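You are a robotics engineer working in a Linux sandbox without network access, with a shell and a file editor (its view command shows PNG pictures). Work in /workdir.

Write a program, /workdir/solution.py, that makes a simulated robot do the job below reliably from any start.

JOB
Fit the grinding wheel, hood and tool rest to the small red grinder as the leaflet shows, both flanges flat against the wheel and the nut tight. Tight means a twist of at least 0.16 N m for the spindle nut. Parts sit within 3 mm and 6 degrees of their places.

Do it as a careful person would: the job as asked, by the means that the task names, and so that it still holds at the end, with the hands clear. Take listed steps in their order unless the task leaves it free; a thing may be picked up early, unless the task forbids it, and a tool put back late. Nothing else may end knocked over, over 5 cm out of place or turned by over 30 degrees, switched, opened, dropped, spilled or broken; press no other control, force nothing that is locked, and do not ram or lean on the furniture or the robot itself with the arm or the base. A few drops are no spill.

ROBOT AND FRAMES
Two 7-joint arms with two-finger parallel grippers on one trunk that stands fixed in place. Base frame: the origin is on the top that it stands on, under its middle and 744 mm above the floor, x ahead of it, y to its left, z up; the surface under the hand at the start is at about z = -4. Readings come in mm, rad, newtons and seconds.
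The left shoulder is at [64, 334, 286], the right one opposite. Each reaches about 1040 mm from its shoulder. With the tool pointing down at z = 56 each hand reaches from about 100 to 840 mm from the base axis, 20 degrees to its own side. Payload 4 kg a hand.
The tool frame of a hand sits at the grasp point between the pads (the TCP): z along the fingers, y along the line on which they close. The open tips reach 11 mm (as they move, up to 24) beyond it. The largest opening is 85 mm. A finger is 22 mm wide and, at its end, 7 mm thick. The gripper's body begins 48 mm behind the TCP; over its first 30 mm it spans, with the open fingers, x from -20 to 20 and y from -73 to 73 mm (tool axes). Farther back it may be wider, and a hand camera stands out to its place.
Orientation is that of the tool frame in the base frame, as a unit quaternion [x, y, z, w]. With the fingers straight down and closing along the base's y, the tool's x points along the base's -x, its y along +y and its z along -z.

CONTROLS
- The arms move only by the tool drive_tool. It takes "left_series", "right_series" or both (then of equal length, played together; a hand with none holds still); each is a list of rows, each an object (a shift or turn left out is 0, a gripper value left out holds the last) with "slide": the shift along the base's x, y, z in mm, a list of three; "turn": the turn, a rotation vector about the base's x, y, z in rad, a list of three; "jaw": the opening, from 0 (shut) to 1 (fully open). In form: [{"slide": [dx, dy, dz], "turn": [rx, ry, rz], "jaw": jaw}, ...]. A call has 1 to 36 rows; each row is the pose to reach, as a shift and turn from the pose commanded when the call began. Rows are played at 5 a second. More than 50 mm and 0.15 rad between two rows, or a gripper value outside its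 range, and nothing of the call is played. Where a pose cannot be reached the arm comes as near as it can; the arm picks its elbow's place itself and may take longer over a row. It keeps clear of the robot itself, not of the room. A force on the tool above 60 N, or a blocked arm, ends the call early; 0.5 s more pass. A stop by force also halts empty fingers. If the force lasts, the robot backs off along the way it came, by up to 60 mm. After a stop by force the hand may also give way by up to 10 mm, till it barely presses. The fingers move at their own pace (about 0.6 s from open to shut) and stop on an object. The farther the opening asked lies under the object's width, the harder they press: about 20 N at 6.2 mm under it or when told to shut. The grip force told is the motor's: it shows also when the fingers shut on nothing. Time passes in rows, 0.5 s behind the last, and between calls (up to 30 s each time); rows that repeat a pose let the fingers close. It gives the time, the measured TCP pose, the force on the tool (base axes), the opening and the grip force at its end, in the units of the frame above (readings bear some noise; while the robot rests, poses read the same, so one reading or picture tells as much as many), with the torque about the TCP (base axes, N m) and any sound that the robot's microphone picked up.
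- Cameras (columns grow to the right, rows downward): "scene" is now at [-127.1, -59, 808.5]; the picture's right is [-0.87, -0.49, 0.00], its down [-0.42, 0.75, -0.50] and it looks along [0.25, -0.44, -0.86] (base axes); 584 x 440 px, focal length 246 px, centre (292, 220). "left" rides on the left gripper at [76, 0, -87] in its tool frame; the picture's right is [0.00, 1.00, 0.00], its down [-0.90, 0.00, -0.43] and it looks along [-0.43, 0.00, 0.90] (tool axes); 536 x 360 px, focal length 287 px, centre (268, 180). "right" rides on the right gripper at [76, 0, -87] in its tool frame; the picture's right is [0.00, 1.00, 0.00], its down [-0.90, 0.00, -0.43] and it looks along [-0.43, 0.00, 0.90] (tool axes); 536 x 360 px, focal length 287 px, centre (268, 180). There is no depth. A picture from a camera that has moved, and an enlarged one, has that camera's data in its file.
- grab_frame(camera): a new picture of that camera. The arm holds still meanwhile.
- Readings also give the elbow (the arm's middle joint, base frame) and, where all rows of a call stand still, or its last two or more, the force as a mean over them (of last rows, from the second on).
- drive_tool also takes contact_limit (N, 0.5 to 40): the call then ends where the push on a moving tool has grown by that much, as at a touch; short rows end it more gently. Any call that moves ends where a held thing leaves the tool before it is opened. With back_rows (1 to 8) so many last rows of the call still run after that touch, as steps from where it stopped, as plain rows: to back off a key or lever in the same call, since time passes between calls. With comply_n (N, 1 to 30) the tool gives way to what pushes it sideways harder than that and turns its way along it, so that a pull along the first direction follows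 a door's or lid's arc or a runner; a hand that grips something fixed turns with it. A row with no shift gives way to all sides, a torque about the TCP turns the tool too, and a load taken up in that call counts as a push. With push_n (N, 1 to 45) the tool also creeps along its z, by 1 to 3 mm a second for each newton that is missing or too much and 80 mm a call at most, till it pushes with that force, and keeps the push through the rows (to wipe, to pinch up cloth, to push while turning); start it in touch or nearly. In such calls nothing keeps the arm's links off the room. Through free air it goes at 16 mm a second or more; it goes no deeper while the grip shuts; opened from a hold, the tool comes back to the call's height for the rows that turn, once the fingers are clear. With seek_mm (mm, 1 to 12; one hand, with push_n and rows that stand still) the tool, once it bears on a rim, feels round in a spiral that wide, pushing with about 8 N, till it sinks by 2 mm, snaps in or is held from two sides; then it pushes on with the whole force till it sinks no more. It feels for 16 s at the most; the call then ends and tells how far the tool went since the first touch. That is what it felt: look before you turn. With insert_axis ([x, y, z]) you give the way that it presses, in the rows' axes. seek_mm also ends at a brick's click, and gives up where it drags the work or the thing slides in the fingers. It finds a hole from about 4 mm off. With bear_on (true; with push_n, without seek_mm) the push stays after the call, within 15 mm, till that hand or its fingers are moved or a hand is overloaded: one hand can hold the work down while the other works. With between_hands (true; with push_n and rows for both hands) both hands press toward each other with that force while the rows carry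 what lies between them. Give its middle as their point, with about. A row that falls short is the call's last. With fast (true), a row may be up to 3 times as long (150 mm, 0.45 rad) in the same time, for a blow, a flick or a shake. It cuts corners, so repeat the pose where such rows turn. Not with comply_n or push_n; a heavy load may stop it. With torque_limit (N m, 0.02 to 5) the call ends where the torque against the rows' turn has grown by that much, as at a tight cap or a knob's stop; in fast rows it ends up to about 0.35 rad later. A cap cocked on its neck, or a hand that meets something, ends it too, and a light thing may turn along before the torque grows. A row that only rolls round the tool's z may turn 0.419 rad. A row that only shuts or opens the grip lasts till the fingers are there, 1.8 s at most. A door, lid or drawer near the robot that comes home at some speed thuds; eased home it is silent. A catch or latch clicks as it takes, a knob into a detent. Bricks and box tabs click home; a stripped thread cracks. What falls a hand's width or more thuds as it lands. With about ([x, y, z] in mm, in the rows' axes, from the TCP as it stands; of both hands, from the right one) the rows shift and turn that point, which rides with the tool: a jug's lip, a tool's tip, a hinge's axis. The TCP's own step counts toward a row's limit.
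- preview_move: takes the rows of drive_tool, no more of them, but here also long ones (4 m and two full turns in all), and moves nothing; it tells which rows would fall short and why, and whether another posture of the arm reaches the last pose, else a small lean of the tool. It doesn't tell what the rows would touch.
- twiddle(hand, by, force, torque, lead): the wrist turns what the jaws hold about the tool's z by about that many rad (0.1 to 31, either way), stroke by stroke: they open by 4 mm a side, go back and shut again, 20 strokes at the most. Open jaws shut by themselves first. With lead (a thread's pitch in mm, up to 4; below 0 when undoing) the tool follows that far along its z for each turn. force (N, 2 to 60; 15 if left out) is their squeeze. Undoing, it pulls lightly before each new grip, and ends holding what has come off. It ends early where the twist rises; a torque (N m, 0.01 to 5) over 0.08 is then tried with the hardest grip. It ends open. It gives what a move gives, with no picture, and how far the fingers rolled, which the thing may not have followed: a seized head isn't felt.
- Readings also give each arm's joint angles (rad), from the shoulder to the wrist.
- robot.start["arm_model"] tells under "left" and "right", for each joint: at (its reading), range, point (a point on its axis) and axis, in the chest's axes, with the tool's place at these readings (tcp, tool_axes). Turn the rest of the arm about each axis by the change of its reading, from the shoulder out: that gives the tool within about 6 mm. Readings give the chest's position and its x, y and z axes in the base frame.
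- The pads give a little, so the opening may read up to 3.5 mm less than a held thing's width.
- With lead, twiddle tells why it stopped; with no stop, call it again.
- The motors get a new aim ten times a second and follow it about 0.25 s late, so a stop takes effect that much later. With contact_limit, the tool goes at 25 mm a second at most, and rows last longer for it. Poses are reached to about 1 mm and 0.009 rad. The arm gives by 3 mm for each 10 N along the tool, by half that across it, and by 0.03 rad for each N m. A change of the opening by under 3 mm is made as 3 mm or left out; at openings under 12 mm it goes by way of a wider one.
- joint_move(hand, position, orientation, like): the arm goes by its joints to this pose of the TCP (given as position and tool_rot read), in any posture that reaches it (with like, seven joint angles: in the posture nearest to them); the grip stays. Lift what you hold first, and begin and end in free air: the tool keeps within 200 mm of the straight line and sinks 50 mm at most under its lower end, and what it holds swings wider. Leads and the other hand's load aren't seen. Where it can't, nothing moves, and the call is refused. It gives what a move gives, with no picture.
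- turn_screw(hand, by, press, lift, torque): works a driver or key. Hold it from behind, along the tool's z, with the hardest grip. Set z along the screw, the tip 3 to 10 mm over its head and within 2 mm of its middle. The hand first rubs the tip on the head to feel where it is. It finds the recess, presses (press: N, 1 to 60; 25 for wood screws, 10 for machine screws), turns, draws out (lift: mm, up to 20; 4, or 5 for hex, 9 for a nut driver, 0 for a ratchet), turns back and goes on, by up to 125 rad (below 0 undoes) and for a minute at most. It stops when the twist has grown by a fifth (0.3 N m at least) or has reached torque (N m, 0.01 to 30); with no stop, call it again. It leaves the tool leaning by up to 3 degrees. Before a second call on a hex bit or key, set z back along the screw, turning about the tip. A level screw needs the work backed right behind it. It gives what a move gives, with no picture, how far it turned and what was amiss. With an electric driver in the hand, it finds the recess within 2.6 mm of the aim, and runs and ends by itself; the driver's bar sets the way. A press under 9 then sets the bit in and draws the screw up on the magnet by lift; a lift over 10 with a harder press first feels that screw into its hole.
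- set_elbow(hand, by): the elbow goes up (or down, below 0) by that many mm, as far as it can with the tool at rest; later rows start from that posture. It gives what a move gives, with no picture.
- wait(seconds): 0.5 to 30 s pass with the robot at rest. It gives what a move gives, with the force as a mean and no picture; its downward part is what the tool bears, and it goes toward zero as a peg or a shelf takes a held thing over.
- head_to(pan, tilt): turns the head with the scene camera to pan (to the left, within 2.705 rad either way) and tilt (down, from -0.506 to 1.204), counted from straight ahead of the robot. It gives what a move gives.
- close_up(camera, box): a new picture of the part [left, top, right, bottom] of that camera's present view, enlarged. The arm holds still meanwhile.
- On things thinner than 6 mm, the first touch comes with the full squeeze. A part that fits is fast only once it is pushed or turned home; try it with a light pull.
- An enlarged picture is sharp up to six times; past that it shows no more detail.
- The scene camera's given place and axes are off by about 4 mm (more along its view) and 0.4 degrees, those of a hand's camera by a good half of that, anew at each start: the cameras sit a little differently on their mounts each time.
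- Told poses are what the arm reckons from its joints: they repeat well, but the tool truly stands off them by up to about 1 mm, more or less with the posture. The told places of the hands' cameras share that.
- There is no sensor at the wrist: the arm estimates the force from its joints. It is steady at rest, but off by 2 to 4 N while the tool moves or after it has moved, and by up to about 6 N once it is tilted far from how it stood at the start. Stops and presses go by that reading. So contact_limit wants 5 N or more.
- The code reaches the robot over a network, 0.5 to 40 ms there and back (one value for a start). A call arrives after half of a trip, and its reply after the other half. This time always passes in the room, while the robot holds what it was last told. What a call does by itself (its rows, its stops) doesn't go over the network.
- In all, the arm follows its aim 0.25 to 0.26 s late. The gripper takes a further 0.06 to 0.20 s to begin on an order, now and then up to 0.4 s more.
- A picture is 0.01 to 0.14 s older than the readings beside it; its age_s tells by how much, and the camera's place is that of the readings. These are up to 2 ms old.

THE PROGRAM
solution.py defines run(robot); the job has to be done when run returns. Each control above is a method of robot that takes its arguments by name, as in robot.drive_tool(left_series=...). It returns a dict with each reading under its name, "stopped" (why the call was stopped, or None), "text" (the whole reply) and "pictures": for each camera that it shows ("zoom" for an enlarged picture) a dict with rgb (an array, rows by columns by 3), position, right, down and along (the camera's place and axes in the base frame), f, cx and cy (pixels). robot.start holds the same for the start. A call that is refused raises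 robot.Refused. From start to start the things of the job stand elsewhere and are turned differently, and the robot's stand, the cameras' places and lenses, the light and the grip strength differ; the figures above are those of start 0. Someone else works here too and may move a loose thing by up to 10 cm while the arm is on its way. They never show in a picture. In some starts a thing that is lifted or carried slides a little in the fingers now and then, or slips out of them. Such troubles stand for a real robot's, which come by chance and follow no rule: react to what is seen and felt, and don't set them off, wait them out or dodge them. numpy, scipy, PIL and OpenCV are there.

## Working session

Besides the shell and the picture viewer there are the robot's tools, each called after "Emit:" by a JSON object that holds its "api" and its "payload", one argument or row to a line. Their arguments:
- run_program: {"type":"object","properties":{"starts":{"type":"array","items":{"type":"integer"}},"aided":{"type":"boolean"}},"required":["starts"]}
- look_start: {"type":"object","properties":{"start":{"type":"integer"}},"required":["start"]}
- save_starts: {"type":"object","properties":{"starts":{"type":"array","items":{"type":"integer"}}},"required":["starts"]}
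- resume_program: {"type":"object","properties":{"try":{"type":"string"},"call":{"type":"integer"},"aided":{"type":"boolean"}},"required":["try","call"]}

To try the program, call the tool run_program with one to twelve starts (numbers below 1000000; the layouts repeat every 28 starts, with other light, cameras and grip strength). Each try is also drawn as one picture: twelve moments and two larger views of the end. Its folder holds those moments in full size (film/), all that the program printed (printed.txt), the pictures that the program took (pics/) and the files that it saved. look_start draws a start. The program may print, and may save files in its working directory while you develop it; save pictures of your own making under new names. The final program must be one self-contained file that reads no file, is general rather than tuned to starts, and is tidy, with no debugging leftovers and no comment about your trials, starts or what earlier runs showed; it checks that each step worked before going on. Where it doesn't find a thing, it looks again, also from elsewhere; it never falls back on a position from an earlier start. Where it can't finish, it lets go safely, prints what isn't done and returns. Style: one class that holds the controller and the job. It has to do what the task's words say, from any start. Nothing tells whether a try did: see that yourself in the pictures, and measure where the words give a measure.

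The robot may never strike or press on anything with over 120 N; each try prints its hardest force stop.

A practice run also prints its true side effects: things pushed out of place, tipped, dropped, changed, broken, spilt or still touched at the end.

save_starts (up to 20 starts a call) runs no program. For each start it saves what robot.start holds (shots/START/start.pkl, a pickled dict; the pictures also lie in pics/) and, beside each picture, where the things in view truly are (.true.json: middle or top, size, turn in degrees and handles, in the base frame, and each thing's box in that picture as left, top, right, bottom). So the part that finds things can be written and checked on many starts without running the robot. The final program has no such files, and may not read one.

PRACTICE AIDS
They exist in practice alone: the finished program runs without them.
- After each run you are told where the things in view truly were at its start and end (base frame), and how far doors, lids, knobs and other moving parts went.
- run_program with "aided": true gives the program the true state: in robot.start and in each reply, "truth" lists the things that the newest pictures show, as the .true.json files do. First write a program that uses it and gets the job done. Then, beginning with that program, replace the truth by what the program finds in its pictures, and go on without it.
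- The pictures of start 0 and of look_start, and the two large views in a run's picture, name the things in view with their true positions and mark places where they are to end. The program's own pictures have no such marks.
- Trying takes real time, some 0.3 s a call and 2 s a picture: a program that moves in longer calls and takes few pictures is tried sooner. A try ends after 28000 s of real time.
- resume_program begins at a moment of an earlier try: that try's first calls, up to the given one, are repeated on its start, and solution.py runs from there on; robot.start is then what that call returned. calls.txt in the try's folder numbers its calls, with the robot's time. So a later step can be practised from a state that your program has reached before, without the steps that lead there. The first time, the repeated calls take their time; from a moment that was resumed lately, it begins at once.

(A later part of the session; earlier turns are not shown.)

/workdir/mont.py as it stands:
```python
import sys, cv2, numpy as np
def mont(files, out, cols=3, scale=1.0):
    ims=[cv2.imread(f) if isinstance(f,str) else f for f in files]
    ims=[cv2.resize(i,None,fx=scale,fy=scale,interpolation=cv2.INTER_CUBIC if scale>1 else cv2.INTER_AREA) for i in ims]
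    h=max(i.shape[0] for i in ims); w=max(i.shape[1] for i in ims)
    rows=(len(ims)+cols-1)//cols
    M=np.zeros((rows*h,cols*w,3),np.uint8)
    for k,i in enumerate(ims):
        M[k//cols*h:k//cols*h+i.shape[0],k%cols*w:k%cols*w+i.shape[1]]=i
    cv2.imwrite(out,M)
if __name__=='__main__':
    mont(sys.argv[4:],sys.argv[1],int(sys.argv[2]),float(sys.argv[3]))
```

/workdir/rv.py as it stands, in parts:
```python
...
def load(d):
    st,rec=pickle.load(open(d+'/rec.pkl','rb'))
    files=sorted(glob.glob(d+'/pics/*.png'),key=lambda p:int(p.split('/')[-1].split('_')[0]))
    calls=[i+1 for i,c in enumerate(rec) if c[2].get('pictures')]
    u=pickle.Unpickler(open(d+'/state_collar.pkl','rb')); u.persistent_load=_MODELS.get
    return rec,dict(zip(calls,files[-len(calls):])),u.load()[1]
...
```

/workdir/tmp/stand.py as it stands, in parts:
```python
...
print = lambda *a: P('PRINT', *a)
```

```bash
cd /workdir && sed -n 500,690p src/g_job.py; cat src/f_grasp.py; cat tmp/stand.py
```

```text
            try:
                self.find("grinder", [gaze, gaze] + [(300, y) for y in (0, -400, 400, -650, 650)])
                behind = self.at_grinder(30, 150)[:3, 3]
                if not any(model is LEAFLET and np.linalg.norm(pose[:3, 3] - behind) < 350
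                           for model, pose in self.things.values()):
                    self.find_leaflets(self.views_of([behind, behind], 480), 260)
                self.measure_grinder()
                self.locate("hood", self.round_grinder(-1))
                self.locate("tool rest", [self.things["hood"][1][:3, 3], *self.round_grinder(-1)])
                return self.find("rack", self.round_grinder(1))
            except MISHAPS as trouble:
                print(trouble)
        raise Trouble("the kit is not all there")

    # ------------------------------------------------------------ planning

    def way_in(self, name):
        """A part's seat, the direction from which it comes, and how far out it meets its spindle or socket."""
        part = PARTS[name]
        seat = self.at_grinder(*part.seat)
        if name not in STACK:
            return seat, Z, PEG_DEPTH * self.size
        return seat, seat[:3, 0], (SPINDLE_END - part.faces[0] - part.seat[0]) * self.size

    def round_spindle(self, angle):
        return self.at_grinder() @ turn(angle * X) @ inverse(self.at_grinder())

    def on_spindle(self, pose):
        x, y, z = carry(inverse(self.things["grinder"][1]), pose[:3, 3])
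        return x < SPINDLE_END + 1 and np.hypot(y, z) < 8

    def stages(self, name):
        """How a part is moved off its seat where its way in begins, and where it ends."""
        _, way, gate = self.way_in(name)
        start = shift(*(gate + (14 if name in STACK else 25)) * way)
        if name != "nut":
            return np.array([start, ALONE])
        end = shift(*(THREAD_START - PARTS[name].seat[0]) * self.size * way)
        return np.array([start, end, self.round_spindle(-0.6) @ end])

    def ease(self, name, poses, ways, before=ALONE[None], after=ALONE[None]):
        """The cost of a course of the tool, by hand, by pose of the part and by grasp."""
        courses = before @ poses[:, None, None] @ np.array([way.tool for way in ways])[:, None] @ after
        slant, widths = 1 + courses[..., 2, 2], np.array([way.width for way in ways])
        costs = np.full((len(HANDS), len(poses), len(ways)), np.inf)
        for width in set(widths):
            some = (slant.max(-1) < 0.75) & (widths == width)
            if some.any():
                costs[:, some] = self.effort(courses[some], (width, width + PLAY), [name])
        return np.where(costs < IMPOSSIBLE, costs + 3 * slant.mean(-1), np.inf)

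    def resting_poses(self, name, near, stances=()):
        """Poses in which a part can be left on bare places of the bench; in steady attitudes, if none are given."""
        model, bare = PARTS[name].model, np.vstack(self.bare)
        if not len(bare):
            raise Trouble("the bench has no bare place")
        places = bare[:, :3] * (1, 1, 0) + self.bench * Z
        free = np.min([bare[:, 3], self.room(places + 10 * Z, skip=("bench", name)),
                       self.room(places + 10 * Z, skip=self.things.keys() - {"trunk", *HANDS}) - 35], 0)
        costs = (squeeze(free - 0.7 * model["half"].max(), 80) + (self.beyond(places) / 150 + 2).clip(0) ** 2
                 + np.linalg.norm([places - near, places - self.at_grinder()[:3, 3]], axis=2).sum(0) / 600)
        poses = []
        for _ in range(5):
            place = places[costs.argmin()]
            costs = costs + 2 * (np.linalg.norm(places - place, axis=1) < 100)
            poses += [shift(*place) @ turn(angle * Z) @ rigid(sized(self.size) @ standing(model, attitude))
                      for attitude in stances or attitudes(name)[:{"hood": 3, "tool rest": 5}.get(name, 1)]
                      for angle in np.arange(8) * np.pi / 4]
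        return np.array(poses)

    def plan(self, name):
        """The easiest way to take a part to its seat, or else to a pose from which it can get there."""
        ways, starts = grasps(name, self.size), likenesses(name, self.things[name][1])
        goals = np.array([self.way_in(name)[0] @ turn(roll * X) for roll in (ROLLS if name in STACK else [0])])
        own = np.add.outer([0.4 * (hand in self.parked) for hand in HANDS], [way.cost for way in ways])[:, None]
        take = self.ease(name, starts, ways, after=APPROACH) + own
        put = self.ease(name, goals, ways, before=self.stages(name))
        costs = take.min(1, keepdims=True) + put
        final = np.isfinite(costs).any()
        if not final:
            goals = self.resting_poses(name, starts[0, :3, 3])
            between = np.hstack([self.ease(name, some, ways, after=APPROACH[::2]) for some in np.split(goals, 10)])
            onward = put.min(1, keepdims=True)
            for _ in range(3):
                remaining = (between + own + onward).min((0, 2))[:, None] + REGRASP
                onward = np.minimum(onward, (between + remaining).min(1, keepdims=True))
            costs = take.min(1, keepdims=True) + between + remaining
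        side, goal, way = np.unravel_index(costs.argmin(), costs.shape)
        if np.isinf(costs.min()):
            raise Trouble(f"neither hand can take the {name} to its place")
        return Plan(HANDS[side], ways[way], starts[take[side, :, way].argmin()], goals[goal], final)

    # ------------------------------------------------------------ taking and leaving a part

    def sight(self, name, pose, spread, axes=np.eye(3)):
        """Looks closely at a part that should be near this pose, and returns its pose."""
        model, pose = PARTS[name].model, rigid(pose) @ sized(self.size)
        zoom = self.enlarge(self.blank_view(), carry(pose, model["edge"][:, :3]), 14)
        confirmed, pose = best_of(refine([zoom], [(model, ALONE)], pose, spread, blurs, axes)
                                  for blurs in ((3, *FINE), FINE[2:]))
        if confirmed < 0.4:
            raise Trouble(f"the {name} is not where it should be")
        self.things[name] = (model, pose)
        return pose

    def grip(self, width):
        """Shuts the fingers on a part of this width, and anew a little higher where they catch what it lies in."""
        self.jaw(0)
        for _ in range(3):
            if self.reading("gripper_width") > width + 1.5:
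                self.jaw(width + PLAY)
                self.slide(1.5 * Z)
                self.jaw(0)
        return self.reading("gripper_width")

    def take(self, name, plan):
        """Goes to a part, looks at it on the way down, grips it and lifts it clear."""
        self.use(plan.hand)
        pose, grasp = plan.start, plan.grasp
        self.travel(pose @ grasp.tool @ APPROACH, FULL_OPENING)
        spread = (3, 3, 0, 0, 0, 0.04, 0.004) if name in self.racked else (2, 2, 0.2, 0.005, 0.005, 0.04, 0)
        for _ in range(2):
            pose = self.sight(name, pose, spread)
            self.move(rigid(pose) @ grasp.tool @ APPROACH[1], opening=grasp.width + PLAY)
        goal = rigid(pose) @ grasp.tool
        self.move(goal, contact_limit=8)
        if np.linalg.norm(difference(self.tool(), goal)[0]) > 2.5:
            self.blocked.append(goal)
            raise Trouble(f"the fingers do not get round the {name}")
        width = self.grip(grasp.width)
        if abs(width - grasp.width) > min(4, 0.7 * grasp.width):
            raise Trouble(f"the fingers missed the {name}")
        held = inverse(self.tool()) @ pose
        self.held = Held(name, shift(y=inverse(grasp.tool)[1, 3] - held[1, 3]) @ held, width)
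        self.forget(name)
        if self.on_spindle(pose) and name in STACK:
            self.slide(difference(pose, self.stages(name)[0] @ self.way_in(name)[0])[0], step=4)
        elif name == "hood" and upright(pose):
            self.slide(32 * unit(pose[:3, 2]), step=8)
        elif pose[2, 3] < self.bench + 70 and self.overhung():
            self.move(goal @ APPROACH[0], step=8)
        else:
            self.slide(32 * Z, step=8)

    def forget(self, name):
        """Strikes a part off the map, and returns its last pose."""
        self.racked = [part for part in self.racked if part != name]
        return self.things.pop(name)[1]

    def set_down(self, goal):
        """Brings the held part to a pose on the bench."""
        tool = goal @ inverse(rigid(self.held.pose))
        self.travel([shift(z=30) @ tool, tool])
        self.move(shift(z=-1.5) @ tool, step=2, contact_limit=7)

    def lay_aside(self):
        """Brings the held part to the bench: in a steady attitude if the hand can, or else as it hangs."""
        name, pose, width = self.held
        for stances in ([], [self.tool() @ rigid(pose), DOWN @ rigid(pose)]):
            goals = self.resting_poses(name, self.tool()[:3, 3], stances)
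            costs = self.ease(name, goals, [Grasp(inverse(rigid(pose)), width, 0)], after=APPROACH)
            if np.isfinite(costs[HANDS.index(self.hand)]).any():
                return self.set_down(goals[costs[HANDS.index(self.hand)].argmin()])
        raise Trouble(f"there is no room for the {name}")

    def let_go(self):
        """Opens the fingers a little and draws the hand back along them."""
        if self.held:
            self.things[self.held.name] = (PARTS[self.held.name].model, self.tool() @ self.held.pose)
            self.held = None
        self.move(self.tool())
        self.jaw(self.reading("gripper_width") + PLAY)
        self.move(self.aim[self.hand] @ APPROACH[1], step=10)

    def free_hand(self):
        """Leaves what the hand still holds where it cannot fall, and draws the hand back."""
        for _ in range(3):
            try:
                if self.held and self.reading("gripper_width") > 1 and not (
                        self.held.name in STACK and self.on_spindle(self.tool() @ self.held.pose)):
                    self.lay_aside()
                return self.let_go()
            except Trouble as trouble:
                print(trouble)

    def clear_away(self, name):
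        """Takes a part off the spindle again, and leaves it on the bench."""
        ways, starts = grasps(name, self.size), likenesses(name, self.things[name][1])
        costs = self.ease(name, starts, ways, after=APPROACH) + [way.cost for way in ways]
        start, way = divmod(self.choose(costs.reshape(len(HANDS), -1)), len(ways))
        self.take(name, Plan(self.hand, ways[way], starts[start], None, False))
# ---------------------------------------------------------------- ways to hold the parts
# A pinch is the pose of the finger tips, with z back along the fingers, the width between them and a cost.

Grasp = collections.namedtuple("Grasp", "tool width cost")
Plan = collections.namedtuple("Plan", "hand grasp start goal final")
ROLLS = (0, *np.outer((0.15, 0.3, 0.5, 0.75, 1.05, 1.4, 1.75, 2.1, 2.45, 2.8), (-1, 1)).ravel(), np.pi)
APPROACH = np.array([shift(z=-back) for back in (130, 45, 0)])
ACROSS = turn(np.pi / 2 * Z)
PLAY = 10


def by_corner(x, lean):
    """Finger tips that slant to a round part's axis, with their leading corner at x."""
    return shift(x, 0, 8 * (lean - 0.8)) @ turn(lean * Y) @ shift(x=11)


def ring_pinches(name, size):
    part = PARTS[name]
    free = min((BOARD + part.radius - part.pocket[3]) * size - 2.4, 8)
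    square = [(shift(x=out) @ turn(lean * Y) @ shift(z=-over), part.width, (out / 11) ** 2 + (8 - over) / 6)
              for out in (0, 3, 6, 9, 11) for lean in (0, -0.2, 0.2, -0.4, 0.4) for over in {8, free, 0.7 * free}]
    pinches = square + [(ABOUT_FACE @ tips, width, cost + 2) for tips, width, cost in square if "flange" in name]
    pinches += [(shift(np.mean(part.faces) * size, 0, over) @ ACROSS, np.ptp(part.faces), 4) for over in (-3, 3)]
    rim = min(np.abs(part.faces)) * size
    for flip, face in zip((ABOUT_FACE, ALONE), part.faces):
        bites = [(-rim - 2.5, part.width, 1.5), (1.1 - rim, part.width, 1.2 + 2 / rim)]
        bites.append((rim + 1.1, 24.2, 2.3) if abs(face) * size > rim + 4 else (max(rim - 6, -rim), part.width, 2.3))
        if "flange" in name or flip is ALONE:
            pinches += [(flip @ by_corner(x, lean), width, cost)
                        for x, width, cost in bites for lean in (0.55, 0.8, 1.05, 1.28)]
    return pinches


def wheel_pinches(size):
    """By its faces; or, for a wheel that lies, between its rim and its bore."""
    return ([(flip @ shift(z=out * size) @ ACROSS, 16, (out - 30) / 10)
             for out in (30, 44) for flip in (ALONE, ABOUT_FACE)]
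            + [(shift(y=side * size) @ by_corner(8 * size - 5, 0.8), 53, 2) for side in (-36, 36)])


def site_pinches(sites, size):
    """From all round each site, which is a pose with y along the closing line, a width and a cost."""
    return [(rigid(sized(size) @ site) @ turn(angle * Y) @ shift(aside, 0, -depth) @ flip, width,
             cost + abs(aside) / 30 + (17 - depth) ** 2 / 200)
            for site, width, cost in sites for angle in np.arange(24) * np.pi / 12
            for aside in (0, -6, 6) for depth in (5, 11, 17) for flip in (ALONE, ABOUT_FACE)]


HOOD_SITES = ([(shift(0, SOCKET_Y, 8) @ ACROSS, 12, 0), (shift(0, SOCKET_Y, -25), 12, 1.5)]
              + [(turn(angle * X) @ shift(y=71) @ ACROSS, 32, 1 + angle) for angle in (0.5, 0.9, 1.3)]
              + [(turn(angle * X) @ shift(x, y), width, 2 + angle) for angle in (0.4, 1.1, 1.8)
                 for x, y, width in ((14, 72.1, 3.8), (-15, 63.8, 20.5))])
REST_SITES = ([(shift(z=-4) @ ACROSS, 48, 0), (shift(0, -10, -3) @ ACROSS @ turn(np.pi / 24 * Y), 48, 0.5)]
              + [(shift(x, 0, -4), 32, 0.4 + abs(x) / 20) for x in (0, -19, 19)]
              + [(shift(0, 0.5, -40) @ side, 12, 1) for side in (ALONE, ACROSS)]
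              + [(shift(x, y, -5) @ turn(np.pi / 2 * X), 10, 1.5) for x, y in ((0, 10), (-17, 3), (17, 3))])


@functools.lru_cache(None)
def grasps(name, size):
    """Ways to hold a part, with the tool's pose given in the part's frame."""
    if name in STACK:
        pinches = wheel_pinches(size) if name == "wheel" else ring_pinches(name, size)
    else:
        pinches = site_pinches(HOOD_SITES if name == "hood" else REST_SITES, size)
    if name == "hood":  # its shell would hide the peg from a camera on that side
        pinches = [(tips, width, cost + (tips[1, 0] < 0)) for tips, width, cost in pinches]
    found = [Grasp(tips @ DOWN @ shift(z=-tip_reach(width * size)), width * size, cost)
             for tips, width, cost in pinches]
    points = size * PARTS[name].model["edge"][:, :3]

    def clear(grasp):
        x, _, z = carry(inverse(grasp.tool), points).T
        return (z > -42 - (np.abs(x) - 45).clip(0)).all() and all(
            gaps(fingers(grasp.width + play), grasp.tool, points).min() > 1.4 for play in (4, PLAY))

    return found if name in STACK else list(filter(clear, found))


def in_grip(model, pose, width):
    """Whether a part at this pose in the tool's frame reaches the pads, and stays out of the rest of the gripper."""
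    points = carry(pose, model["edge"][:, :3])
    x, y, z = points.T
    at_pads = (np.abs(x) < 13) & (np.abs(np.abs(y) - width / 2) < 2.5) & (z < tip_reach(width) + 1)
    return at_pads.any() and gaps(fingers(width), ALONE, points).min() > -4


def likenesses(name, pose):
    """The poses in which a part looks the same as in this one, the upright ones first."""
    if name not in STACK:
        return np.array([rigid(pose)])
    level = rigid(pose) @ turn(np.arctan2(-pose[2, 1], pose[2, 2]) * X)
    flips = [ALONE] if "flange" in name else [ALONE, ABOUT_FACE]
    return np.array([level @ flip @ turn(roll * X) for roll in ROLLS for flip in flips])


def attitudes(name, tumbled=False):
    """But for its heading: the usual ways a part rests, the steady ones first; or else all ways it may lean."""
    if name in STACK:
        leans = (0, 0.2, 0.45, 0.8, 1.2, 1.57) if tumbled else (0, 0.9, 1.57)
        return [turn(lean * Y) for lean in (*leans, *np.negative(leans[1:] if "flange" in name else ()))]
    if tumbled:
        return [turn(lean * Y) @ turn(roll * X) for lean in np.linspace(-np.pi / 2, np.pi / 2, 7)
                for roll in np.linspace(0, 2 * np.pi, int(11.5 * np.cos(lean)) + 1, endpoint=False)]
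    if name == "hood":
        return [turn(spin) for spin in (0.768 * X, 1.57 * Y, -1.57 * Y, 0 * X, -2.4 * X)]
    return [turn(spin) for spin in (0 * X, 1.35 * X, -1.35 * X, 1.17 * Y, -1.17 * Y, -3 * X)]


def standing(model, attitude):
    """The pose in which a model in this attitude stands on z = 0, with its middle over the origin."""
    middle, low = carry(attitude, model["middle"]), carry(attitude, model["edge"][:, :3]).min(0)
    return shift(-middle[0], -middle[1], -low[2]) @ attitude



_rng = np.random.default_rng(int(time.time() * 1000) % 100000)
def _regrasp(self, name, stances, deep):
    ways, starts = grasps(name, self.size), likenesses(name, self.things[name][1])
    own = np.add.outer([2 * (hand in self.parked) for hand in HANDS], [way.cost for way in ways])[:, None]
    take = self.ease(name, starts, ways, after=APPROACH) + own
    goals = self.resting_poses(name, starts[0, :3, 3], stances)
    costs = take + self.ease(name, goals, ways, after=APPROACH[::2]) + _rng.uniform(0, 1.5, len(ways))
    side, goal, way = np.unravel_index(costs.argmin(), costs.shape)
    if np.isinf(costs.min()): raise Trouble('none')
    g = ways[way]; self.take(name, Plan(HANDS[side], g, starts[0], None, False))
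    tool = goals[goal] @ inverse(rigid(self.held.pose))
    self.travel([shift(z=30) @ tool, tool])
    self.move(shift(z=-deep) @ tool, step=2, contact_limit=7)
    dz = self.tool()[2, 3] - tool[2, 3]; F = self.reading('contact_force')
    T = lambda: [t['tilt'] for t in _F['truth'] if t['name'] == _NAMES[name]][0]
    t0 = T(); self.let_go(); self.slide(50 * Z, step=GENTLE); self.jaw(85)
    pts = self.size * PARTS[name].model['edge'][:, :3]
    gap = min(gaps(fingers(g.width + PLAY), g.tool @ shift(z=-b), pts).min() for b in range(0, 45, 4))
    P('STAND', name, len(stances), 'deep', deep, 'w%.0f' % g.width, 'gap %.1f' % gap, 'dz %.1f' % dz, F, t0, T(), 'want %.0f' % np.degrees(np.arccos(goals[goal][2, 2])))
    return abs(T() - np.degrees(np.arccos(goals[goal][2, 2]))) < 10
def _work(self):
    self.prepare(); self.survey()
    for i in range(22):
        name = 'hood'; A = attitudes(name)
        try:
            flat = abs(rigid(self.things[name][1])[2, 0]) > 0.8
            if not _regrasp(self, name, A[:1] if flat else A[1:3], _rng.choice([1.5, 6])): self.recover(name)
        except Trouble as t:
            P('PRINT', t)
            try: self.recover(name)
            except Trouble: return
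Fitter.work = _work
print = lambda *a: P('PRINT', *a)
```

```bash
cd /workdir && grep -hE 'PRINT|STAND|PLAN' runs/064_start160/log.txt | cut -c1-200; echo; grep -hE 'PRINT|STAND|PLAN' runs/064_start165/log.txt | cut -c1-200; cat lg.sh; cat tmp/s5.py; ls runs/064_start160 runs/064_start160/film; cat hook.py | head -80
```

```text
 114   215 STAND hood 2 deep 6.0 w4 gap 4.2 dz 0.6 [-1.1  1.1  0.2] 90 90 want 90
 136   261 STAND hood 1 deep 6.0 w11 gap 2.6 dz -2.6 [-3.8  1.   0.7] 43 90 want 44
 175   347 STAND hood 1 deep 1.5 w11 gap 2.6 dz 0.0 [-5.5  0.3  2.5] 43 90 want 44
 213   429 STAND hood 1 deep 6.0 w11 gap 2.6 dz -0.3 [-4.2  0.2  1.2] 43 90 want 44
 251   513 STAND hood 1 deep 1.5 w11 gap 2.6 dz -0.2 [-6.3  0.1  2.9] 44 90 want 44
 279   573 PRINT the hood has slipped
 311   652 PRINT the hood has slipped

 103   182 PRINT the hood has slipped
 142   264 STAND hood 1 deep 6.0 w4 gap 2.1 dz 5.0 [1.5 2.4 0.1] 46 43 want 44
 147   279 PRINT the hood is not where it should be
 186   355 STAND hood 1 deep 1.5 w4 gap 3.5 dz -0.3 [-0.7  3.   3.3] 43 90 want 44
 225   448 STAND hood 1 deep 1.5 w4 gap 2.1 dz 10.8 [1.1 2.6 2.3] 50 90 want 44
 251   503 PRINT the hood has slipped
 290   596 STAND hood 1 deep 1.5 w4 gap 3.5 dz 0.5 [1.  0.3 3.5] 43 90 want 44
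 307   629 PRINT none
 323   666 PRINT none
 339   702 PRINT none
 355   737 PRINT none
 371   773 PRINT none
 387   809 PRINT none
 403   844 PRINT none
 419   880 PRINT none
 435   917 PRINT none
 451   954 PRINT none
 467   990 PRINT none
 483  1026 PRINT none
 499  1059 PRINT none
 515  1094 PRINT none
 531  1132 PRINT none
#!/bin/bash
# lg.sh RUN START FROMCALL TOCALL [exclude-regex]
awk -v a=$3 -v b=$4 '$1~/^[0-9]+$/ && $1+0>=a && $1+0<=b' runs/$(printf %03d $((10#$1)))_start$2/log.txt | grep -Ev "${5:-  fit|  text|search}" | sed 's/  */ /g; s/k1.000//' | cut -c1-${W:-170}
import pickle,sys,numpy as np
from scipy.spatial.transform import Rotation as R
np.set_printoptions(suppress=True,precision=0)
r,s,a,b=sys.argv[1:5]; nm=sys.argv[5]
rec=pickle.load(open(f'/workdir/runs/{int(r):03d}_start{s}/rec.pkl','rb'))[1]
for i in range(int(a),int(b)):
    c,k,S=rec[i-1]
    if 'right_position' not in S: continue
    h=k.get('hand') or ('left' if 'left_series' in k else 'right')
    T=[t for t in S.get('truth',[]) if t['name']==nm]; M=R.from_quat(S[h+'_tool_rot']).as_matrix(); p=np.array(S[h+'_position'])
    print(i,c[:5],len(k.get(h+'_series',[])),'t%.0f'%S['time_s'],p,'tilt %.0f'%np.degrees(np.arccos(-M[2,2])),'F',np.array(S[h+'_contact_force']),'w',S[h+'_gripper_width'],'g',S[h+'_finger_force'],*( [(np.array(T[0]['centre'])-p)@M,T[0]['tilt']] if T else []))
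runs/064_start160:
calls.txt
film
film.png
log.txt
o001_spot_leaflet.jpg
o002_spot_leaflet.jpg
o003_spot_leaflet.jpg
o004_spot_leaflet.jpg
o005_spot_leaflet.jpg
o006_spot_leaflet.jpg
o007_spot_grinder.jpg
o008_spot_grinder.jpg
o009_measure_grinder_.jpg
o010_measure_grinder_.jpg
o011_measure_grinder_.jpg
o012_measure_grinder_.jpg
o013_close_hood.jpg
o014_close_hood.jpg
o015_close_hood.jpg
o016_second_look_hood.jpg
o017_close_toolrest.jpg
o018_close_toolrest.jpg
o019_close_toolrest.jpg
o020_close_toolrest.jpg
o021_close_toolrest.jpg
o022_close_toolrest.jpg
o023_close_toolrest.jpg
o024_second_look_toolrest.jpg
o025_spot_rack.jpg
o026_spot_rack.jpg
o027_sight_hood.jpg
o028_sight_hood.jpg
o029_sight_hood.jpg
o030_sight_hood.jpg
o031_close_hood.jpg
o032_close_hood.jpg
o033_close_hood.jpg
o034_second_look_hood.jpg
o035_sight_hood.jpg
o036_sight_hood.jpg
o037_close_hood.jpg
o038_close_hood.jpg
o039_second_look_hood.jpg
o040_sight_hood.jpg
o041_sight_hood.jpg
o042_close_hood.jpg
o043_close_hood.jpg
o044_second_look_hood.jpg
o045_sight_hood.jpg
o046_sight_hood.jpg
o047_close_hood.jpg
o048_close_hood.jpg
o049_second_look_hood.jpg
o050_sight_hood.jpg
o051_sight_hood.jpg
o052_close_hood.jpg
o053_close_hood.jpg
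o054_close_hood.jpg
o055_second_look_hood.jpg
o056_sight_hood.jpg
o057_sight_hood.jpg
o058_close_hood.jpg
o059_close_hood.jpg
o060_close_hood.jpg
o061_close_hood.jpg
o062_close_hood.jpg
o063_close_hood.jpg
o064_close_hood.jpg
o065_second_look_hood.jpg
o066_close_hood.jpg
o067_close_hood.jpg
o068_close_hood.jpg
o069_close_hood.jpg
o070_close_hood.jpg
o071_close_hood.jpg
o072_close_hood.jpg
o073_second_look_hood.jpg
o074_close_hood.jpg
o075_second_look_hood.jpg
o076_close_hood.jpg
o077_second_look_hood.jpg
o078_close_hood.jpg
o079_close_hood.jpg
o080_close_hood.jpg
o081_close_hood.jpg
o082_close_hood.jpg
o083_close_hood.jpg
o084_close_hood.jpg
o085_second_look_hood.jpg
o086_close_hood.jpg
o087_close_hood.jpg
o088_close_hood.jpg
o089_close_hood.jpg
o090_close_hood.jpg
o091_close_hood.jpg
o092_close_hood.jpg
o093_close_hood.jpg
o094_close_hood.jpg
o095_close_hood.jpg
o096_close_hood.jpg
o097_close_hood.jpg
o098_close_hood.jpg
o099_second_look_hood.jpg
o100_close_hood.jpg
o101_close_hood.jpg
o102_close_hood.jpg
o103_close_hood.jpg
o104_close_hood.jpg
o105_close_hood.jpg
o106_close_hood.jpg
o107_close_hood.jpg
o108_second_look_hood.jpg
o109_close_hood.jpg
o110_second_look_hood.jpg
o111_close_hood.jpg
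o112_second_look_hood.jpg
o113_close_hood.jpg
o114_close_hood.jpg
o115_close_hood.jpg
o116_close_hood.jpg
o117_close_hood.jpg
o118_close_hood.jpg
o119_close_hood.jpg
o120_close_hood.jpg
o121_close_hood.jpg
o122_close_hood.jpg
o123_close_hood.jpg
o124_close_hood.jpg
o125_close_hood.jpg
o126_close_hood.jpg
o127_close_hood.jpg
o128_close_hood.jpg
o129_second_look_hood.jpg
o130_close_hood.jpg
o131_close_hood.jpg
o132_close_hood.jpg
o133_close_hood.jpg
o134_close_hood.jpg
o135_close_hood.jpg
o136_close_hood.jpg
o137_close_hood.jpg
o138_close_hood.jpg
o139_close_hood.jpg
o140_close_hood.jpg
o141_close_hood.jpg
o142_close_hood.jpg
o143_close_hood.jpg
o144_close_hood.jpg
o145_close_hood.jpg
o146_close_hood.jpg
o147_close_hood.jpg
o148_close_hood.jpg
o149_close_hood.jpg
o150_close_hood.jpg
o151_second_look_hood.jpg
pics
printed.txt
rec.pkl
solution.py

runs/064_start160/film:
00_0s.png
01_37s.png
02_73s.png
03_139s.png
04_212s.png
05_305s.png
06_438s.png
07_622s.png
08_812s.png
09_1011s.png
10_1186s.png
11_1351s.png


# ---- dev hook
import pickle, time, traceback, sys, builtins
_max = builtins.max
np.set_printoptions(suppress=True, precision=1, linewidth=200)
_log = open('log.txt', 'w'); _F = {'n': 0, 'self': None, 'last': None}
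def P(*a):
    builtins.print('%4d %5.0f' % (len(_F.get('rec', [])), _F['self'].state['time_s'] if _F['self'] else 0), *a, file=_log, flush=True)
def _ps(T): return '%s y%.1f t%.1f k%.3f' % (T[:3, 3], np.degrees(heading(T)), np.degrees(np.arccos(rigid(T)[2, 2].clip(-1, 1))), np.linalg.norm(T[:3, 0]))
def _overlay(view, items, k=1.0):
    im = np.ascontiguousarray((255 * (view['rgb'][:, :, ::-1] / 255.) ** .8).astype(np.uint8))
    for model, pose in items:
        f = probe(view, model, pose, .5)
        if not f: continue
        ok = (f['weights'] * (np.abs(f['offsets']) < max(1, .25 * f['zoom']))).max(1)
        for p, o in zip(f['pixels'], ok):
            cv2.circle(im, tuple(((p - .5) * 16).astype(int).tolist()), 14, (0, 255, 0) if o > .4 else (255, 0, 255), -1, cv2.LINE_AA, 4)
    return cv2.resize(im, (536, 360))
_fit = fit
def _ov(tag, S, extra=''):
    V = {}
    for v, m, p in S: V.setdefault(id(v['rgb']), (v, []))[1].append((m, p))
    _F['n'] += 1; counts = np.array([support(*e) for e in S])
    cv2.imwrite('o%03d_%s.jpg' % (_F['n'], tag.replace(' ', '')), np.hstack([_overlay(*x) for x in list(V.values())[-2:]]))
    P('  fit', _F['n'], tag, 'share %.2f' % share(counts), int(counts[:, 1].sum()), _ps(S[0][2]), 'f%d' % S[-1][0]['f'], extra)
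def fit(scene, spread, blurs):
    values, counts = _fit(scene, spread, blurs)
    fr = sys._getframe(1)
    while fr.f_code.co_name not in vars(Fitter): fr = fr.f_back
    if fr.f_code.co_name in ('spot', 'measure_grinder'): _ov(fr.f_code.co_name + '_' + str(fr.f_locals.get('name', '')), scene(values))
    return values, counts
_best_of = best_of
def best_of(results):
    r = _best_of(results); fr = sys._getframe(1); L = fr.f_locals; n = fr.f_code.co_name
    vs = {'sight': lambda: [L['zoom']], 'second_look': lambda: L['both'], 'measure_held': lambda: L['views'][1:]}.get(n)
    if vs:
        T = r[-1]; nm = L.get('name') or _F['self'].held.name
        _ov(n + '_' + nm, [(v, PARTS[nm].model, T) for v in vs()], 'min %.2f ' % r[1] + _cmp(0, nm, T) if n == 'second_look' else 'score %.2f' % r[0])
    return r
_search = search
def search(*a, **k):
    t = time.process_time(); r = _search(*a, **k); P('  search %.1fs' % (time.process_time() - t), ['%.2f' % s for s, _ in r[:5]]); return r
_NAMES = {'collar': 'spacer collar', 'inner flange': 'wheel flange', 'outer flange': 'wheel flange', 'bush': 'reducing bush', 'wheel': 'grinding wheel', 'nut': 'spindle nut', 'hood': 'wheel hood', 'tool rest': 'tool rest', 'rack': 'wheel rack', 'leaflet': 'leaflet', 'holder': 'peg holder'}
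_MID = {'inner flange': (-2.5, 0, 0), 'outer flange': (2.5, 0, 0), 'hood': (0, 23.3, 9.7), 'tool rest': (0, 0, -24.1), 'rack': (0, 0, 16), 'leaflet': (0, 0, 132.5), 'holder': (0, 0, 17)}
def _cmp(self, name, pose):
    key = 'leaflet' if 'leaflet' in name else name
    T = [t for t in _F.get('truth', []) if t['name'] == _NAMES.get(key)]
    if not T: return ''
    c = carry(pose, _MID.get(key, (0, 0, 0))); t = min(T, key=lambda t: np.linalg.norm(c - t['centre']))
    return 'ERR %s true %s yaw %s tilt %s' % (c - t['centre'], t['centre'], t['yaw'], t['tilt'])
def _wrap(name, after=None):
    f = getattr(Fitter, name, None)
    if f is None: return
    def g(self, *a, **k):
        _F['self'] = self
        try: r = f(self, *a, **k)
        except MISHAPS as e:
            if _F['last'] is not e: P('!!', name, e, traceback.format_exc() if isinstance(e, ValueError) else '')
            _F['last'] = e; raise
        if after: after(self, r, *a, **k)
        return r
    setattr(Fitter, name, g)
def _call(self, r, control, **k):
    _F.setdefault('rec', []).append((control, k, {a: ({c: {x: y for x, y in p.items() if x != 'rgb'} for c, p in b.items()} if a == 'pictures' else b) for a, b in r.items()}))
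    if r.get('truth'):
        names = {t['name'] for t in r['truth']}
        _F['truth'] = [t for t in _F.get('truth', []) if t['name'] not in names or t['name'] == 'leaflet' and t not in r['truth']] + r['truth']
    ex = [l for l in r['text'].split('\n') if not l.startswith(('left', 'right', 'chest', 'head', 'time'))]
    if ex and control in ('drive_tool', 'joint_move', 'wait'): P('  text', control, ex)
_wrap('call', _call)
_wrap('note', lambda s, r, name, pose: P('note', name, _ps(pose), _cmp(s, name, pose)))
_wrap('find_leaflets', lambda s, r, *a: [P('note leaflet 0', _ps(p), _cmp(s, n, p)) for n, (_, p) in s.things.items() if 'leaflet' in n])
_wrap('by_joints', lambda s, r, g, j: P('  jm', s.hand, sys._getframe(2).f_code.co_name, g[:3, 3], j, s.reading('joint angles') * JOINT_SIGNS[s.hand]))
_wrap('travel', lambda s, r, c, *a, **k: P('  travel', s.hand, c[0][:3, 3], 'tilt %.2f' % np.arccos(-c[0][2, 2].clip(-1, 1)), s.reading('joint angles') * JOINT_SIGNS[s.hand], 'plan', s.posture(c)))
_tilt = lambda T: np.degrees(np.arccos(-T[2, 2].clip(-1, 1)))
_wrap('plan', lambda s, r, n: P('PLAN', n, r.hand, 'final' if r.final else 'REGRASP ' + _ps(r.goal), 'w%.0f c%.1f' % r.grasp[1:], 'tips', carry(r.grasp.tool, (0, 0, tip_reach(r.grasp.width))), 'z', r.grasp.tool[:3, 2], 'x', r.grasp.tool[:3, 0], 'tilts %.0f %.0f' % (_tilt(r.start @ r.grasp.tool), _tilt(r.goal @ r.grasp.tool))))
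_wrap('sight', lambda s, r, n, *a, **k: P('sight', n, _ps(r), _cmp(s, n, r)))
_wrap('close_look', lambda s, r, n, v, m: _ov('close_' + n, [(r[1], PARTS[n].model, r[2][0])], 'res %.2f ' % r[0] + _cmp(s, n, r[2][0])))
_wrap('inspect', lambda s, r, n: P('OFF', n, '%.1f %.3f' % tuple(s.off_seat(n)), (inverse(s.way_in(n)[0]) @ s.things[n][1])[:3, 3]))
```

```bash
cd /workdir && python - <<'E'
import pickle,numpy as np
np.set_printoptions(suppress=True,precision=0)
for s,names in ((160,['wheel hood']),(165,['wheel hood','peg holder'])):
    rec=pickle.load(open(f'runs/064_start{s}/rec.pkl','rb'))[1]
    last={}
    for i,(c,k,S) in enumerate(rec):
        for t in S.get('truth',[]):
            if t['name'] in names:
                v=np.array([*t['centre'],t['yaw'],t['tilt']])
                if t['name'] not in last or np.abs(v-last[t['name']]).max()>(3 if t['name']!='wheel hood' else 25):
                    print(s,i+1,t['name'],v); last[t['name']]=v
E
cat pc.py | head -30
```

```text
160 1 wheel hood [ 129. -163.   62.  -35.    3.]
160 102 wheel hood [ 130. -165.   92.  -33.    4.]
160 103 wheel hood [ 130. -165.  151.  -33.    4.]
160 105 wheel hood [ 247. -154.  113.   19.   63.]
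160 106 wheel hood [308. -62. 141.  71.  90.]
160 107 wheel hood [313. -43. 152. -65.  90.]
160 108 wheel hood [312. -43.  39. -60.  91.]
160 109 wheel hood [313. -43.  10. -64.  90.]
160 111 wheel hood [313. -43.   9. 175.  90.]
160 124 wheel hood [313. -43.   9. -73.  90.]
160 125 wheel hood [313. -43.  41. -67.  90.]
160 126 wheel hood [313. -43. 131.  17.  90.]
160 128 wheel hood [ 213. -254.  115.  133.   49.]
160 130 wheel hood [ 220. -265.   33.  135.   45.]
160 131 wheel hood [ 220. -265.    3.  136.   43.]
160 135 wheel hood [ 222. -267.    9.  152.   90.]
160 164 wheel hood [ 223. -267.   41.   -2.   90.]
160 165 wheel hood [ 223. -267.  132.  150.   90.]
160 167 wheel hood [ 228. -240.  108.  126.   57.]
160 168 wheel hood [ 220. -266.  124.  135.   46.]
160 169 wheel hood [ 219. -267.   31.  135.   46.]
160 170 wheel hood [ 220. -266.    4.  135.   43.]
160 174 wheel hood [ 208. -261.    9.  158.   90.]
160 201 wheel hood [ 208. -261.    9.  -71.   90.]
160 202 wheel hood [ 209. -261.   41.  -68.   90.]
160 203 wheel hood [ 209. -261.  131.  -62.   90.]
160 204 wheel hood [ 208. -261.  131.  -29.   90.]
160 205 wheel hood [ 226. -242.  108.  127.   57.]
160 207 wheel hood [ 220. -268.   31.  134.   46.]
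160 208 wheel hood [ 221. -267.    4.  135.   43.]
160 212 wheel hood [ 219. -278.    9.  158.   90.]
160 239 wheel hood [ 219. -277.    9.  -91.   90.]
160 240 wheel hood [ 219. -277.   41.  -88.   90.]
160 241 wheel hood [ 219. -277.  109.  -97.   90.]
160 243 wheel hood [ 211. -281.   86.  125.   58.]
160 245 wheel hood [ 221. -267.   31.  133.   47.]
160 246 wheel hood [ 222. -267.    5.  133.   44.]
160 250 wheel hood [ 214. -268.    9.  168.   90.]
160 277 wheel hood [ 214. -267.    9.  -94.   90.]
160 278 wheel hood [ 214. -267.   41.  -93.   90.]
160 279 wheel hood [ 170. -234.   13. -125.   87.]
160 307 wheel hood [ 171. -234.   46. -125.   87.]
160 308 wheel hood [ 171. -234.  136. -124.   87.]
160 310 wheel hood [ 153. -248.  178.  -29.   69.]
160 311 wheel hood [  93. -488.   60.  145.  153.]
160 312 wheel hood [-222. -172. -650.  -25.  158.]
160 313 wheel hood [-415.   81. -727.  -69.   92.]
160 314 wheel hood [-411.   87. -731. -168.   90.]
165 1 wheel hood [ 399. -150.   62.  -93.    3.]
165 1 peg holder [ 457. -208.    8.  -93.    0.]
165 99 wheel hood [ 398. -148.   89.  -95.    8.]
165 99 peg holder [ 459. -203.   20.  -95.    9.]
165 100 peg holder [ 463. -195.   28.  -93.   15.]
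165 102 wheel hood [ 434.  -90.   73. -128.   71.]
165 102 peg holder [ 459. -189.   64. -137.   58.]
165 103 wheel hood [ 452. -102.   20. -138.   70.]
165 103 peg holder [ 476. -195.    8. -132.    0.]
165 104 wheel hood [ 471. -128.    7.  -78.   90.]
165 129 wheel hood [ 473. -130.    8.   52.   91.]
165 130 wheel hood [ 472. -131.   41.   51.   91.]
165 131 wheel hood [ 473. -130.  132.   51.   91.]
165 133 wheel hood [ 383. -181.  124.   73.   65.]
165 134 wheel hood [ 278. -205.   97.  123.   18.]
165 135 wheel hood [ 220. -221.  103.  135.   47.]
165 136 wheel hood [ 220. -222.   30.  135.   47.]
165 139 wheel hood [ 220. -218.    2.  133.   43.]
165 140 wheel hood [ 216. -175.   12.  134.   43.]
165 141 wheel hood [ 216. -175.   62.  134.   43.]
165 142 wheel hood [ 225. -152.   32.  134.   43.]
165 145 wheel hood [221. -70.   6. 134.  43.]
165 150 wheel hood [218. -27.  19. 134.  43.]
165 153 wheel hood [227. -69.   7. 142.  90.]
165 174 wheel hood [226. -68.  10. -87.  91.]
165 175 wheel hood [226. -68.  41. -86.  91.]
165 176 wheel hood [226. -68. 105. -86.  91.]
165 178 wheel hood [ 212. -217.   69.  133.   48.]
165 180 wheel hood [ 220. -218.   30.  137.   45.]
165 181 wheel hood [ 222. -217.    1.  137.   43.]
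165 184 wheel hood [ 205. -170.    7.  152.   44.]
165 185 wheel hood [ 210. -184.    7. -170.   90.]
165 212 wheel hood [ 206. -188.   10.  -41.   91.]
165 213 wheel hood [ 206. -188.   43.  -41.   91.]
165 214 wheel hood [ 206. -188.   85.  -44.   91.]
165 216 wheel hood [ 191. -253.  125.   16.   83.]
165 217 wheel hood [ 245. -255.  109.   76.   30.]
165 218 wheel hood [ 217. -222.   60.  135.   51.]
165 219 wheel hood [ 217. -222.   28.  135.   51.]
165 222 wheel hood [ 228. -241.    8. -179.   86.]
165 223 wheel hood [ 229. -241.    7.  163.   90.]
165 250 wheel hood [ 228. -241.    9.  -63.   91.]
165 251 wheel hood [ 225. -235.    7.  160.   90.]
165 277 wheel hood [ 224. -235.    9.  -68.   91.]
165 278 wheel hood [ 224. -235.   42.  -68.   91.]
165 279 wheel hood [ 223. -235.  107.  -69.   91.]
165 281 wheel hood [ 160. -220.  139.  -34.   80.]
165 282 wheel hood [ 153. -202.  102.   21.   18.]
165 283 wheel hood [ 139. -148.   79.   46.   44.]
165 284 wheel hood [ 139. -148.   30.   46.   44.]
165 285 wheel hood [ 139. -149.    2.   46.   43.]
165 288 wheel hood [ 181. -132.   15. -121.   94.]
165 289 wheel hood [ 178. -140.    7.   92.   90.]
import sys,glob,cv2
from mont import mont
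# pc.py RUN:START:call,call : pictures by their call number (the last picture up to that call)
ims=[]
for a in sys.argv[1:]:
    r,s,ns=a.split(':'); d=f'runs/{int(r):03d}_start{s}'
    calls=[int(l.split()[0]) for l in open(d+'/calls.txt') if 'grab_frame' in l or 'close_up' in l]
    files=sorted(glob.glob(d+'/pics/*.png'),key=lambda p:int(p.split('/')[-1].split('_')[0]))[-len(calls):]
    for n in ns.split(','):
        f=glob.glob(f'{d}/film/{int(n[1:]):02d}_*')[0] if n[0]=='f' else files[sum(c<=int(n) for c in calls)-1]
        p=cv2.resize(cv2.imread(f),(536,360)); cv2.putText(p,f'{s}:{n}',(3,14),0,.5,(0,255,255)); ims.append(p)
mont(ims,'tmp/m.png',min(3,len(ims)) if len(ims)!=4 else 2,1)
```

View /workdir/runs/064_start160/film.png

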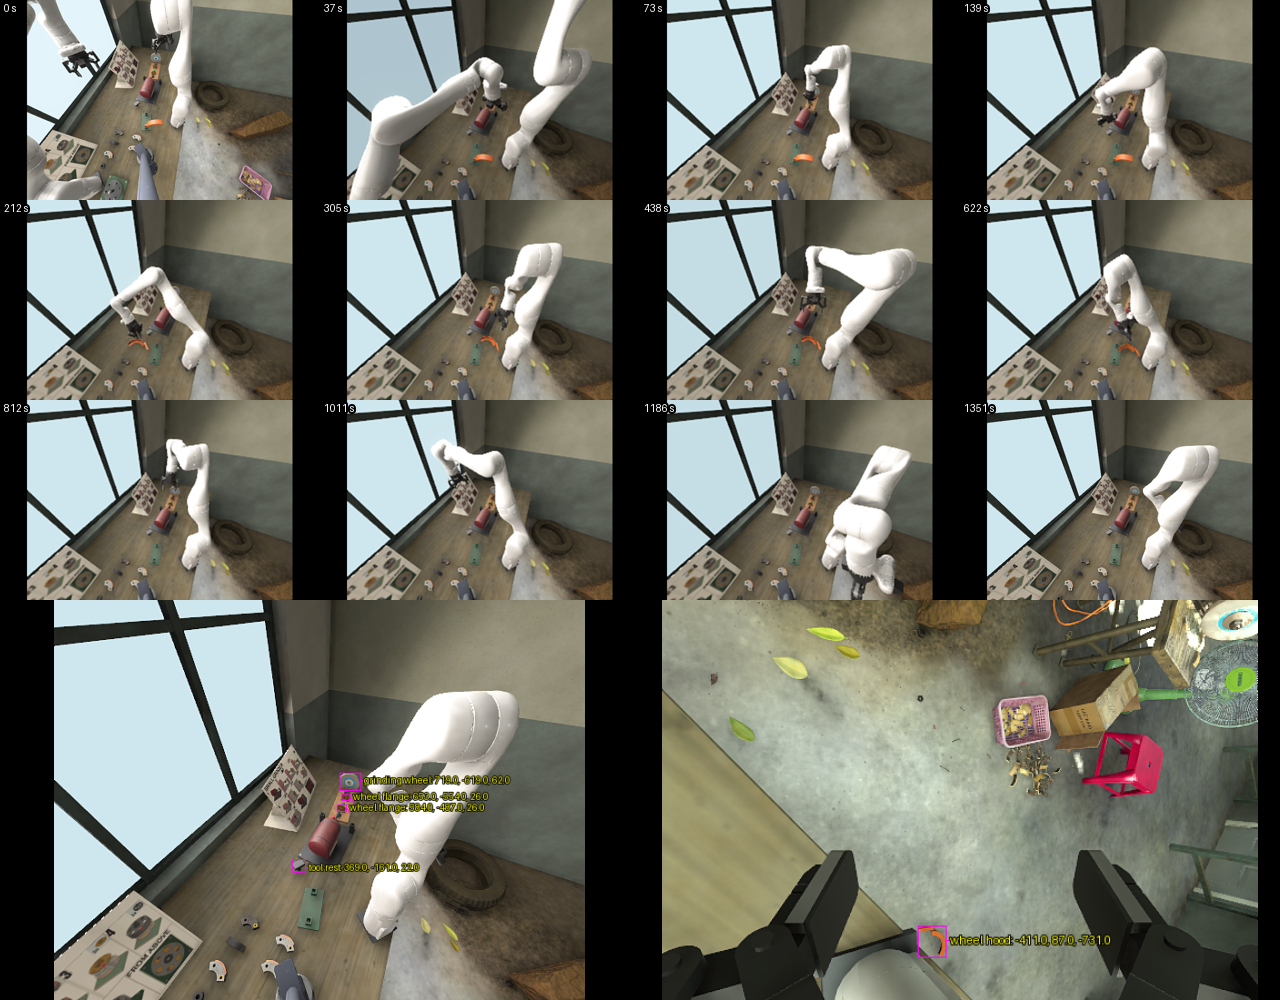

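```bash
cd /workdir && python tmp/s5.py 64 160 303 315 'wheel hood'; W=200 ./lg.sh 64 160 300 314; python - <<'E'
import pickle,numpy as np
rec=pickle.load(open('runs/064_start160/rec.pkl','rb'))
st=rec[0]; rec=rec[1]
for i in (309,310,311):
    c,k,S=rec[i-1]; print(i,c,str(k)[:1500]); print(S['text'][-300:])
E
```

```text
304 drive 1 t628 [ 181. -293.   59.] tilt 42 F [-0.  0.  1.] w 21.5 g 0.1 [-28.  56.  43.] 87
305 drive 2 t630 [ 151. -292.   26.] tilt 42 F [-1.  0.  1.] w 21.5 g 0.1 [-28.  56.  -2.] 87
306 drive 1 t631 [ 151. -292.   26.] tilt 42 F [-1.  1.  1.] w 11.5 g 37.8 [-29.  57.  -3.] 87
307 drive 5 t633 [ 150. -292.   58.] tilt 42 F [ 1.  0. -0.] w 11.5 g 37.3 [-28.  56.  -3.] 87
308 drive 7 t635 [ 151. -292.  149.] tilt 42 F [-0.  0.  0.] w 11.5 g 37.6 [-29.  56.  -3.] 87
309 set_e 0 t637 [ 151. -292.  150.] tilt 42 F [ 0.  0. -1.] w 11.5 g 37.8 [-29.  56.  -2.] 87
310 drive 36 t644 [ 202. -268.  142.] tilt 46 F [-2.  1. -0.] w 11.2 g 38.0 [-29.  57.  -3.] 69
311 drive 36 t652 [ 197. -244.  142.] tilt 52 F [-4.  1. -0.] w 0.0 g 30.2 [-76.  66. 258.] 153
312 drive 1 t653 [ 197. -244.  142.] tilt 52 F [-4.  1. -0.] w 0.0 g 30.7 [ 211. -652.  582.] 158
313 drive 1 t654 [ 197. -244.  142.] tilt 52 F [-4.  1. -0.] w 10.0 g 0.1 [ 170. -970.  516.] 92
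314 drive 5 t655 [ 212. -212.  169.] tilt 52 F [-4.  2. -1.] w 10.0 g 0.1 [ 179. -971.  559.] 90
 300 625 travel right [ 236.6 -296.8 120. ] tilt 0.75 [ 0.6 0.7 -0.8 2.1 0.4 1.3 2.6] plan [ 0.5 0.7 -0.6 2. 0.3 1.3 2.7]
 301 625 sight hood [ 161.2 -212.2 14.8] y-122.2 t87.1 k0.953 ERR [1.5 0.1 0.7] true [170.0, -234.0, 13.0] yaw -125.0 tilt 87
 303 627 sight hood [ 161.9 -211.9 14.8] y-123.7 t86.9 k0.953 ERR [2.4 0.5 0.7] true [170.0, -234.0, 13.0] yaw -125.0 tilt 87
 311 652 !! travel the hood has slipped 
 311 652 PRINT the hood has slipped
309 set_elbow {'hand': 'right', 'by': 400}
ht_joint angles: [0.302, 0.435, 0.262, 2.313, -0.159, 1.152, -2.965]
right_elbow: [231.9, -281.9, 667.1]
right hand out of reach, approached as far as the arm can: row 1
chest position: [-0.1, 0.1, 285.7]
chest axes: [[1.0, 0.0, 0.0], [0.0, 1.0, 0.0], [0.0, 0.0, 1.0]]
head pan, tilt: [-0.456, 0.752]
310 drive_tool {'right_series': [{'slide': [1.7, 0.1, -0.3], 'turn': [0.022, 0.001, 0.041]}, {'slide': [3.4, 0.2, -0.6], 'turn': [0.044, 0.003, 0.082]}, {'slide': [5.2, 0.3, -0.9], 'turn': [0.066, 0.005, 0.123]}, {'slide': [6.9, 0.5, -1.2], 'turn': [0.088, 0.007, 0.164]}, {'slide': [8.7, 0.7, -1.5], 'turn': [0.11, 0.009, 0.205]}, {'slide': [10.4, 1.0, -1.8], 'turn': [0.132, 0.013, 0.246]}, {'slide': [12.1, 1.3, -2.1], 'turn': [0.154, 0.016, 0.287]}, {'slide': [13.9, 1.7, -2.4], 'turn': [0.177, 0.02, 0.327]}, {'slide': [15.6, 2.1, -2.6], 'turn': [0.199, 0.024, 0.368]}, {'slide': [17.3, 2.5, -2.9], 'turn': [0.221, 0.029, 0.408]}, {'slide': [19.0, 3.0, -3.1], 'turn': [0.243, 0.034, 0.449]}, {'slide': [20.7, 3.5, -3.4], 'turn': [0.266, 0.039, 0.489]}, {'slide': [22.4, 4.1, -3.6], 'turn': [0.288, 0.045, 0.529]}, {'slide': [24.0, 4.7, -3.9], 'turn': [0.311, 0.051, 0.57]}, {'slide': [25.6, 5.3, -4.1], 'turn':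 [0.334, 0.058, 0.61]}, {'slide': [27.2, 6.0, -4.3], 'turn': [0.356, 0.065, 0.649]}, {'slide': [28.8, 6.7, -4.6], 'turn': [0.379, 0.073, 0.689]}, {'slide': [30.4, 7.4, -4.8], 'turn': [0.402, 0.081, 0.729]}, {'slide': [31.9, 8.2, -5.0], 'turn': [0.425, 0.089, 0.768]}, {'slide': [33.4, 9.0, -5.2], 'turn': [0.448, 0.098, 0.808]}, {'slide': [34.8, 9.8, -5.4], 'turn': [0.471, 0.107, 0.847]}, {'slide': [36.3, 10.7, -5.6], 'turn': [0.494, 0.116, 0.886]}, {'slide': [37.6, 11.5, -5.8], 'turn': [0.517, 0.126, 0.925]}, {'slide': [39.0, 12.4, -6.0], 'turn': [0.541, 0.137, 0.963]}, {'slide': [40.3, 13.4, -
ght_joint angles: [0.33, 0.604, -0.232, 2.073, 0.126, 1.288, -1.941]
right_elbow: [286.8, -258.1, 632.8]
right joints allow a turn about the tool's z of: [2.967, -6.283]
chest position: [-0.1, 0.1, 285.7]
chest axes: [[1.0, 0.0, 0.0], [0.0, 1.0, 0.0], [0.0, 0.0, 1.0]]
head pan, tilt: [-0.456, 0.752]
311 drive_tool {'right_series': [{'slide': [0.7, 1.1, -0.1], 'turn': [0.019, 0.015, 0.039]}, {'slide': [1.4, 2.1, -0.2], 'turn': [0.038, 0.03, 0.078]}, {'slide': [2.0, 3.2, -0.3], 'turn': [0.057, 0.046, 0.117]}, {'slide': [2.5, 4.2, -0.4], 'turn': [0.075, 0.062, 0.156]}, {'slide': [3.0, 5.2, -0.5], 'turn': [0.094, 0.079, 0.195]}, {'slide': [3.5, 6.3, -0.6], 'turn': [0.112, 0.095, 0.234]}, {'slide': [3.9, 7.3, -0.6], 'turn': [0.13, 0.113, 0.273]}, {'slide': [4.2, 8.2, -0.7], 'turn': [0.148, 0.13, 0.312]}, {'slide': [4.5, 9.2, -0.8], 'turn': [0.166, 0.148, 0.35]}, {'slide': [4.8, 10.2, -0.8], 'turn': [0.183, 0.167, 0.389]}, {'slide': [5.0, 11.1, -0.9], 'turn': [0.2, 0.185, 0.427]}, {'slide': [5.1, 12.0, -0.9], 'turn': [0.217, 0.205, 0.465]}, {'slide': [5.2, 12.9, -1.0], 'turn': [0.234, 0.224, 0.503]}, {'slide': [5.2, 13.8, -1.0], 'turn': [0.251, 0.244, 0.541]}, {'slide': [5.2, 14.6, -1.0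], 'turn': [0.268, 0.264, 0.579]}, {'slide': [5.1, 15.4, -1.1], 'turn': [0.284, 0.285, 0.616]}, {'slide': [4.9, 16.2, -1.1], 'turn': [0.301, 0.306, 0.654]}, {'slide': [4.8, 16.9, -1.1], 'turn': [0.317, 0.327, 0.691]}, {'slide': [4.5, 17.6, -1.1], 'turn': [0.333, 0.349, 0.728]}, {'slide': [4.3, 18.3, -1.1], 'turn': [0.349, 0.371, 0.765]}, {'slide': [4.0, 18.9, -1.1], 'turn': [0.365, 0.394, 0.802]}, {'slide': [3.6, 19.5, -1.1], 'turn': [0.38, 0.417, 0.838]}, {'slide': [3.2, 20.1, -1.1], 'turn': [0.395, 0.44, 0.874]}, {'slide': [2.7, 20.6, -1.1], 'turn': [0.411, 0.464, 0.91]}, {'slide': [2.2, 21.1, -1.1], 'turn':
 allow a turn about the tool's z of: [4.538, -4.887]
chest position: [-0.1, 0.1, 285.7]
chest axes: [[1.0, 0.0, 0.0], [0.0, 1.0, 0.0], [0.0, 0.0, 1.0]]
head pan, tilt: [-0.456, 0.752]
heard: thud
stopped in row 36 (right hand): the held thing left the tool; the commanded pose is now the measured one
```

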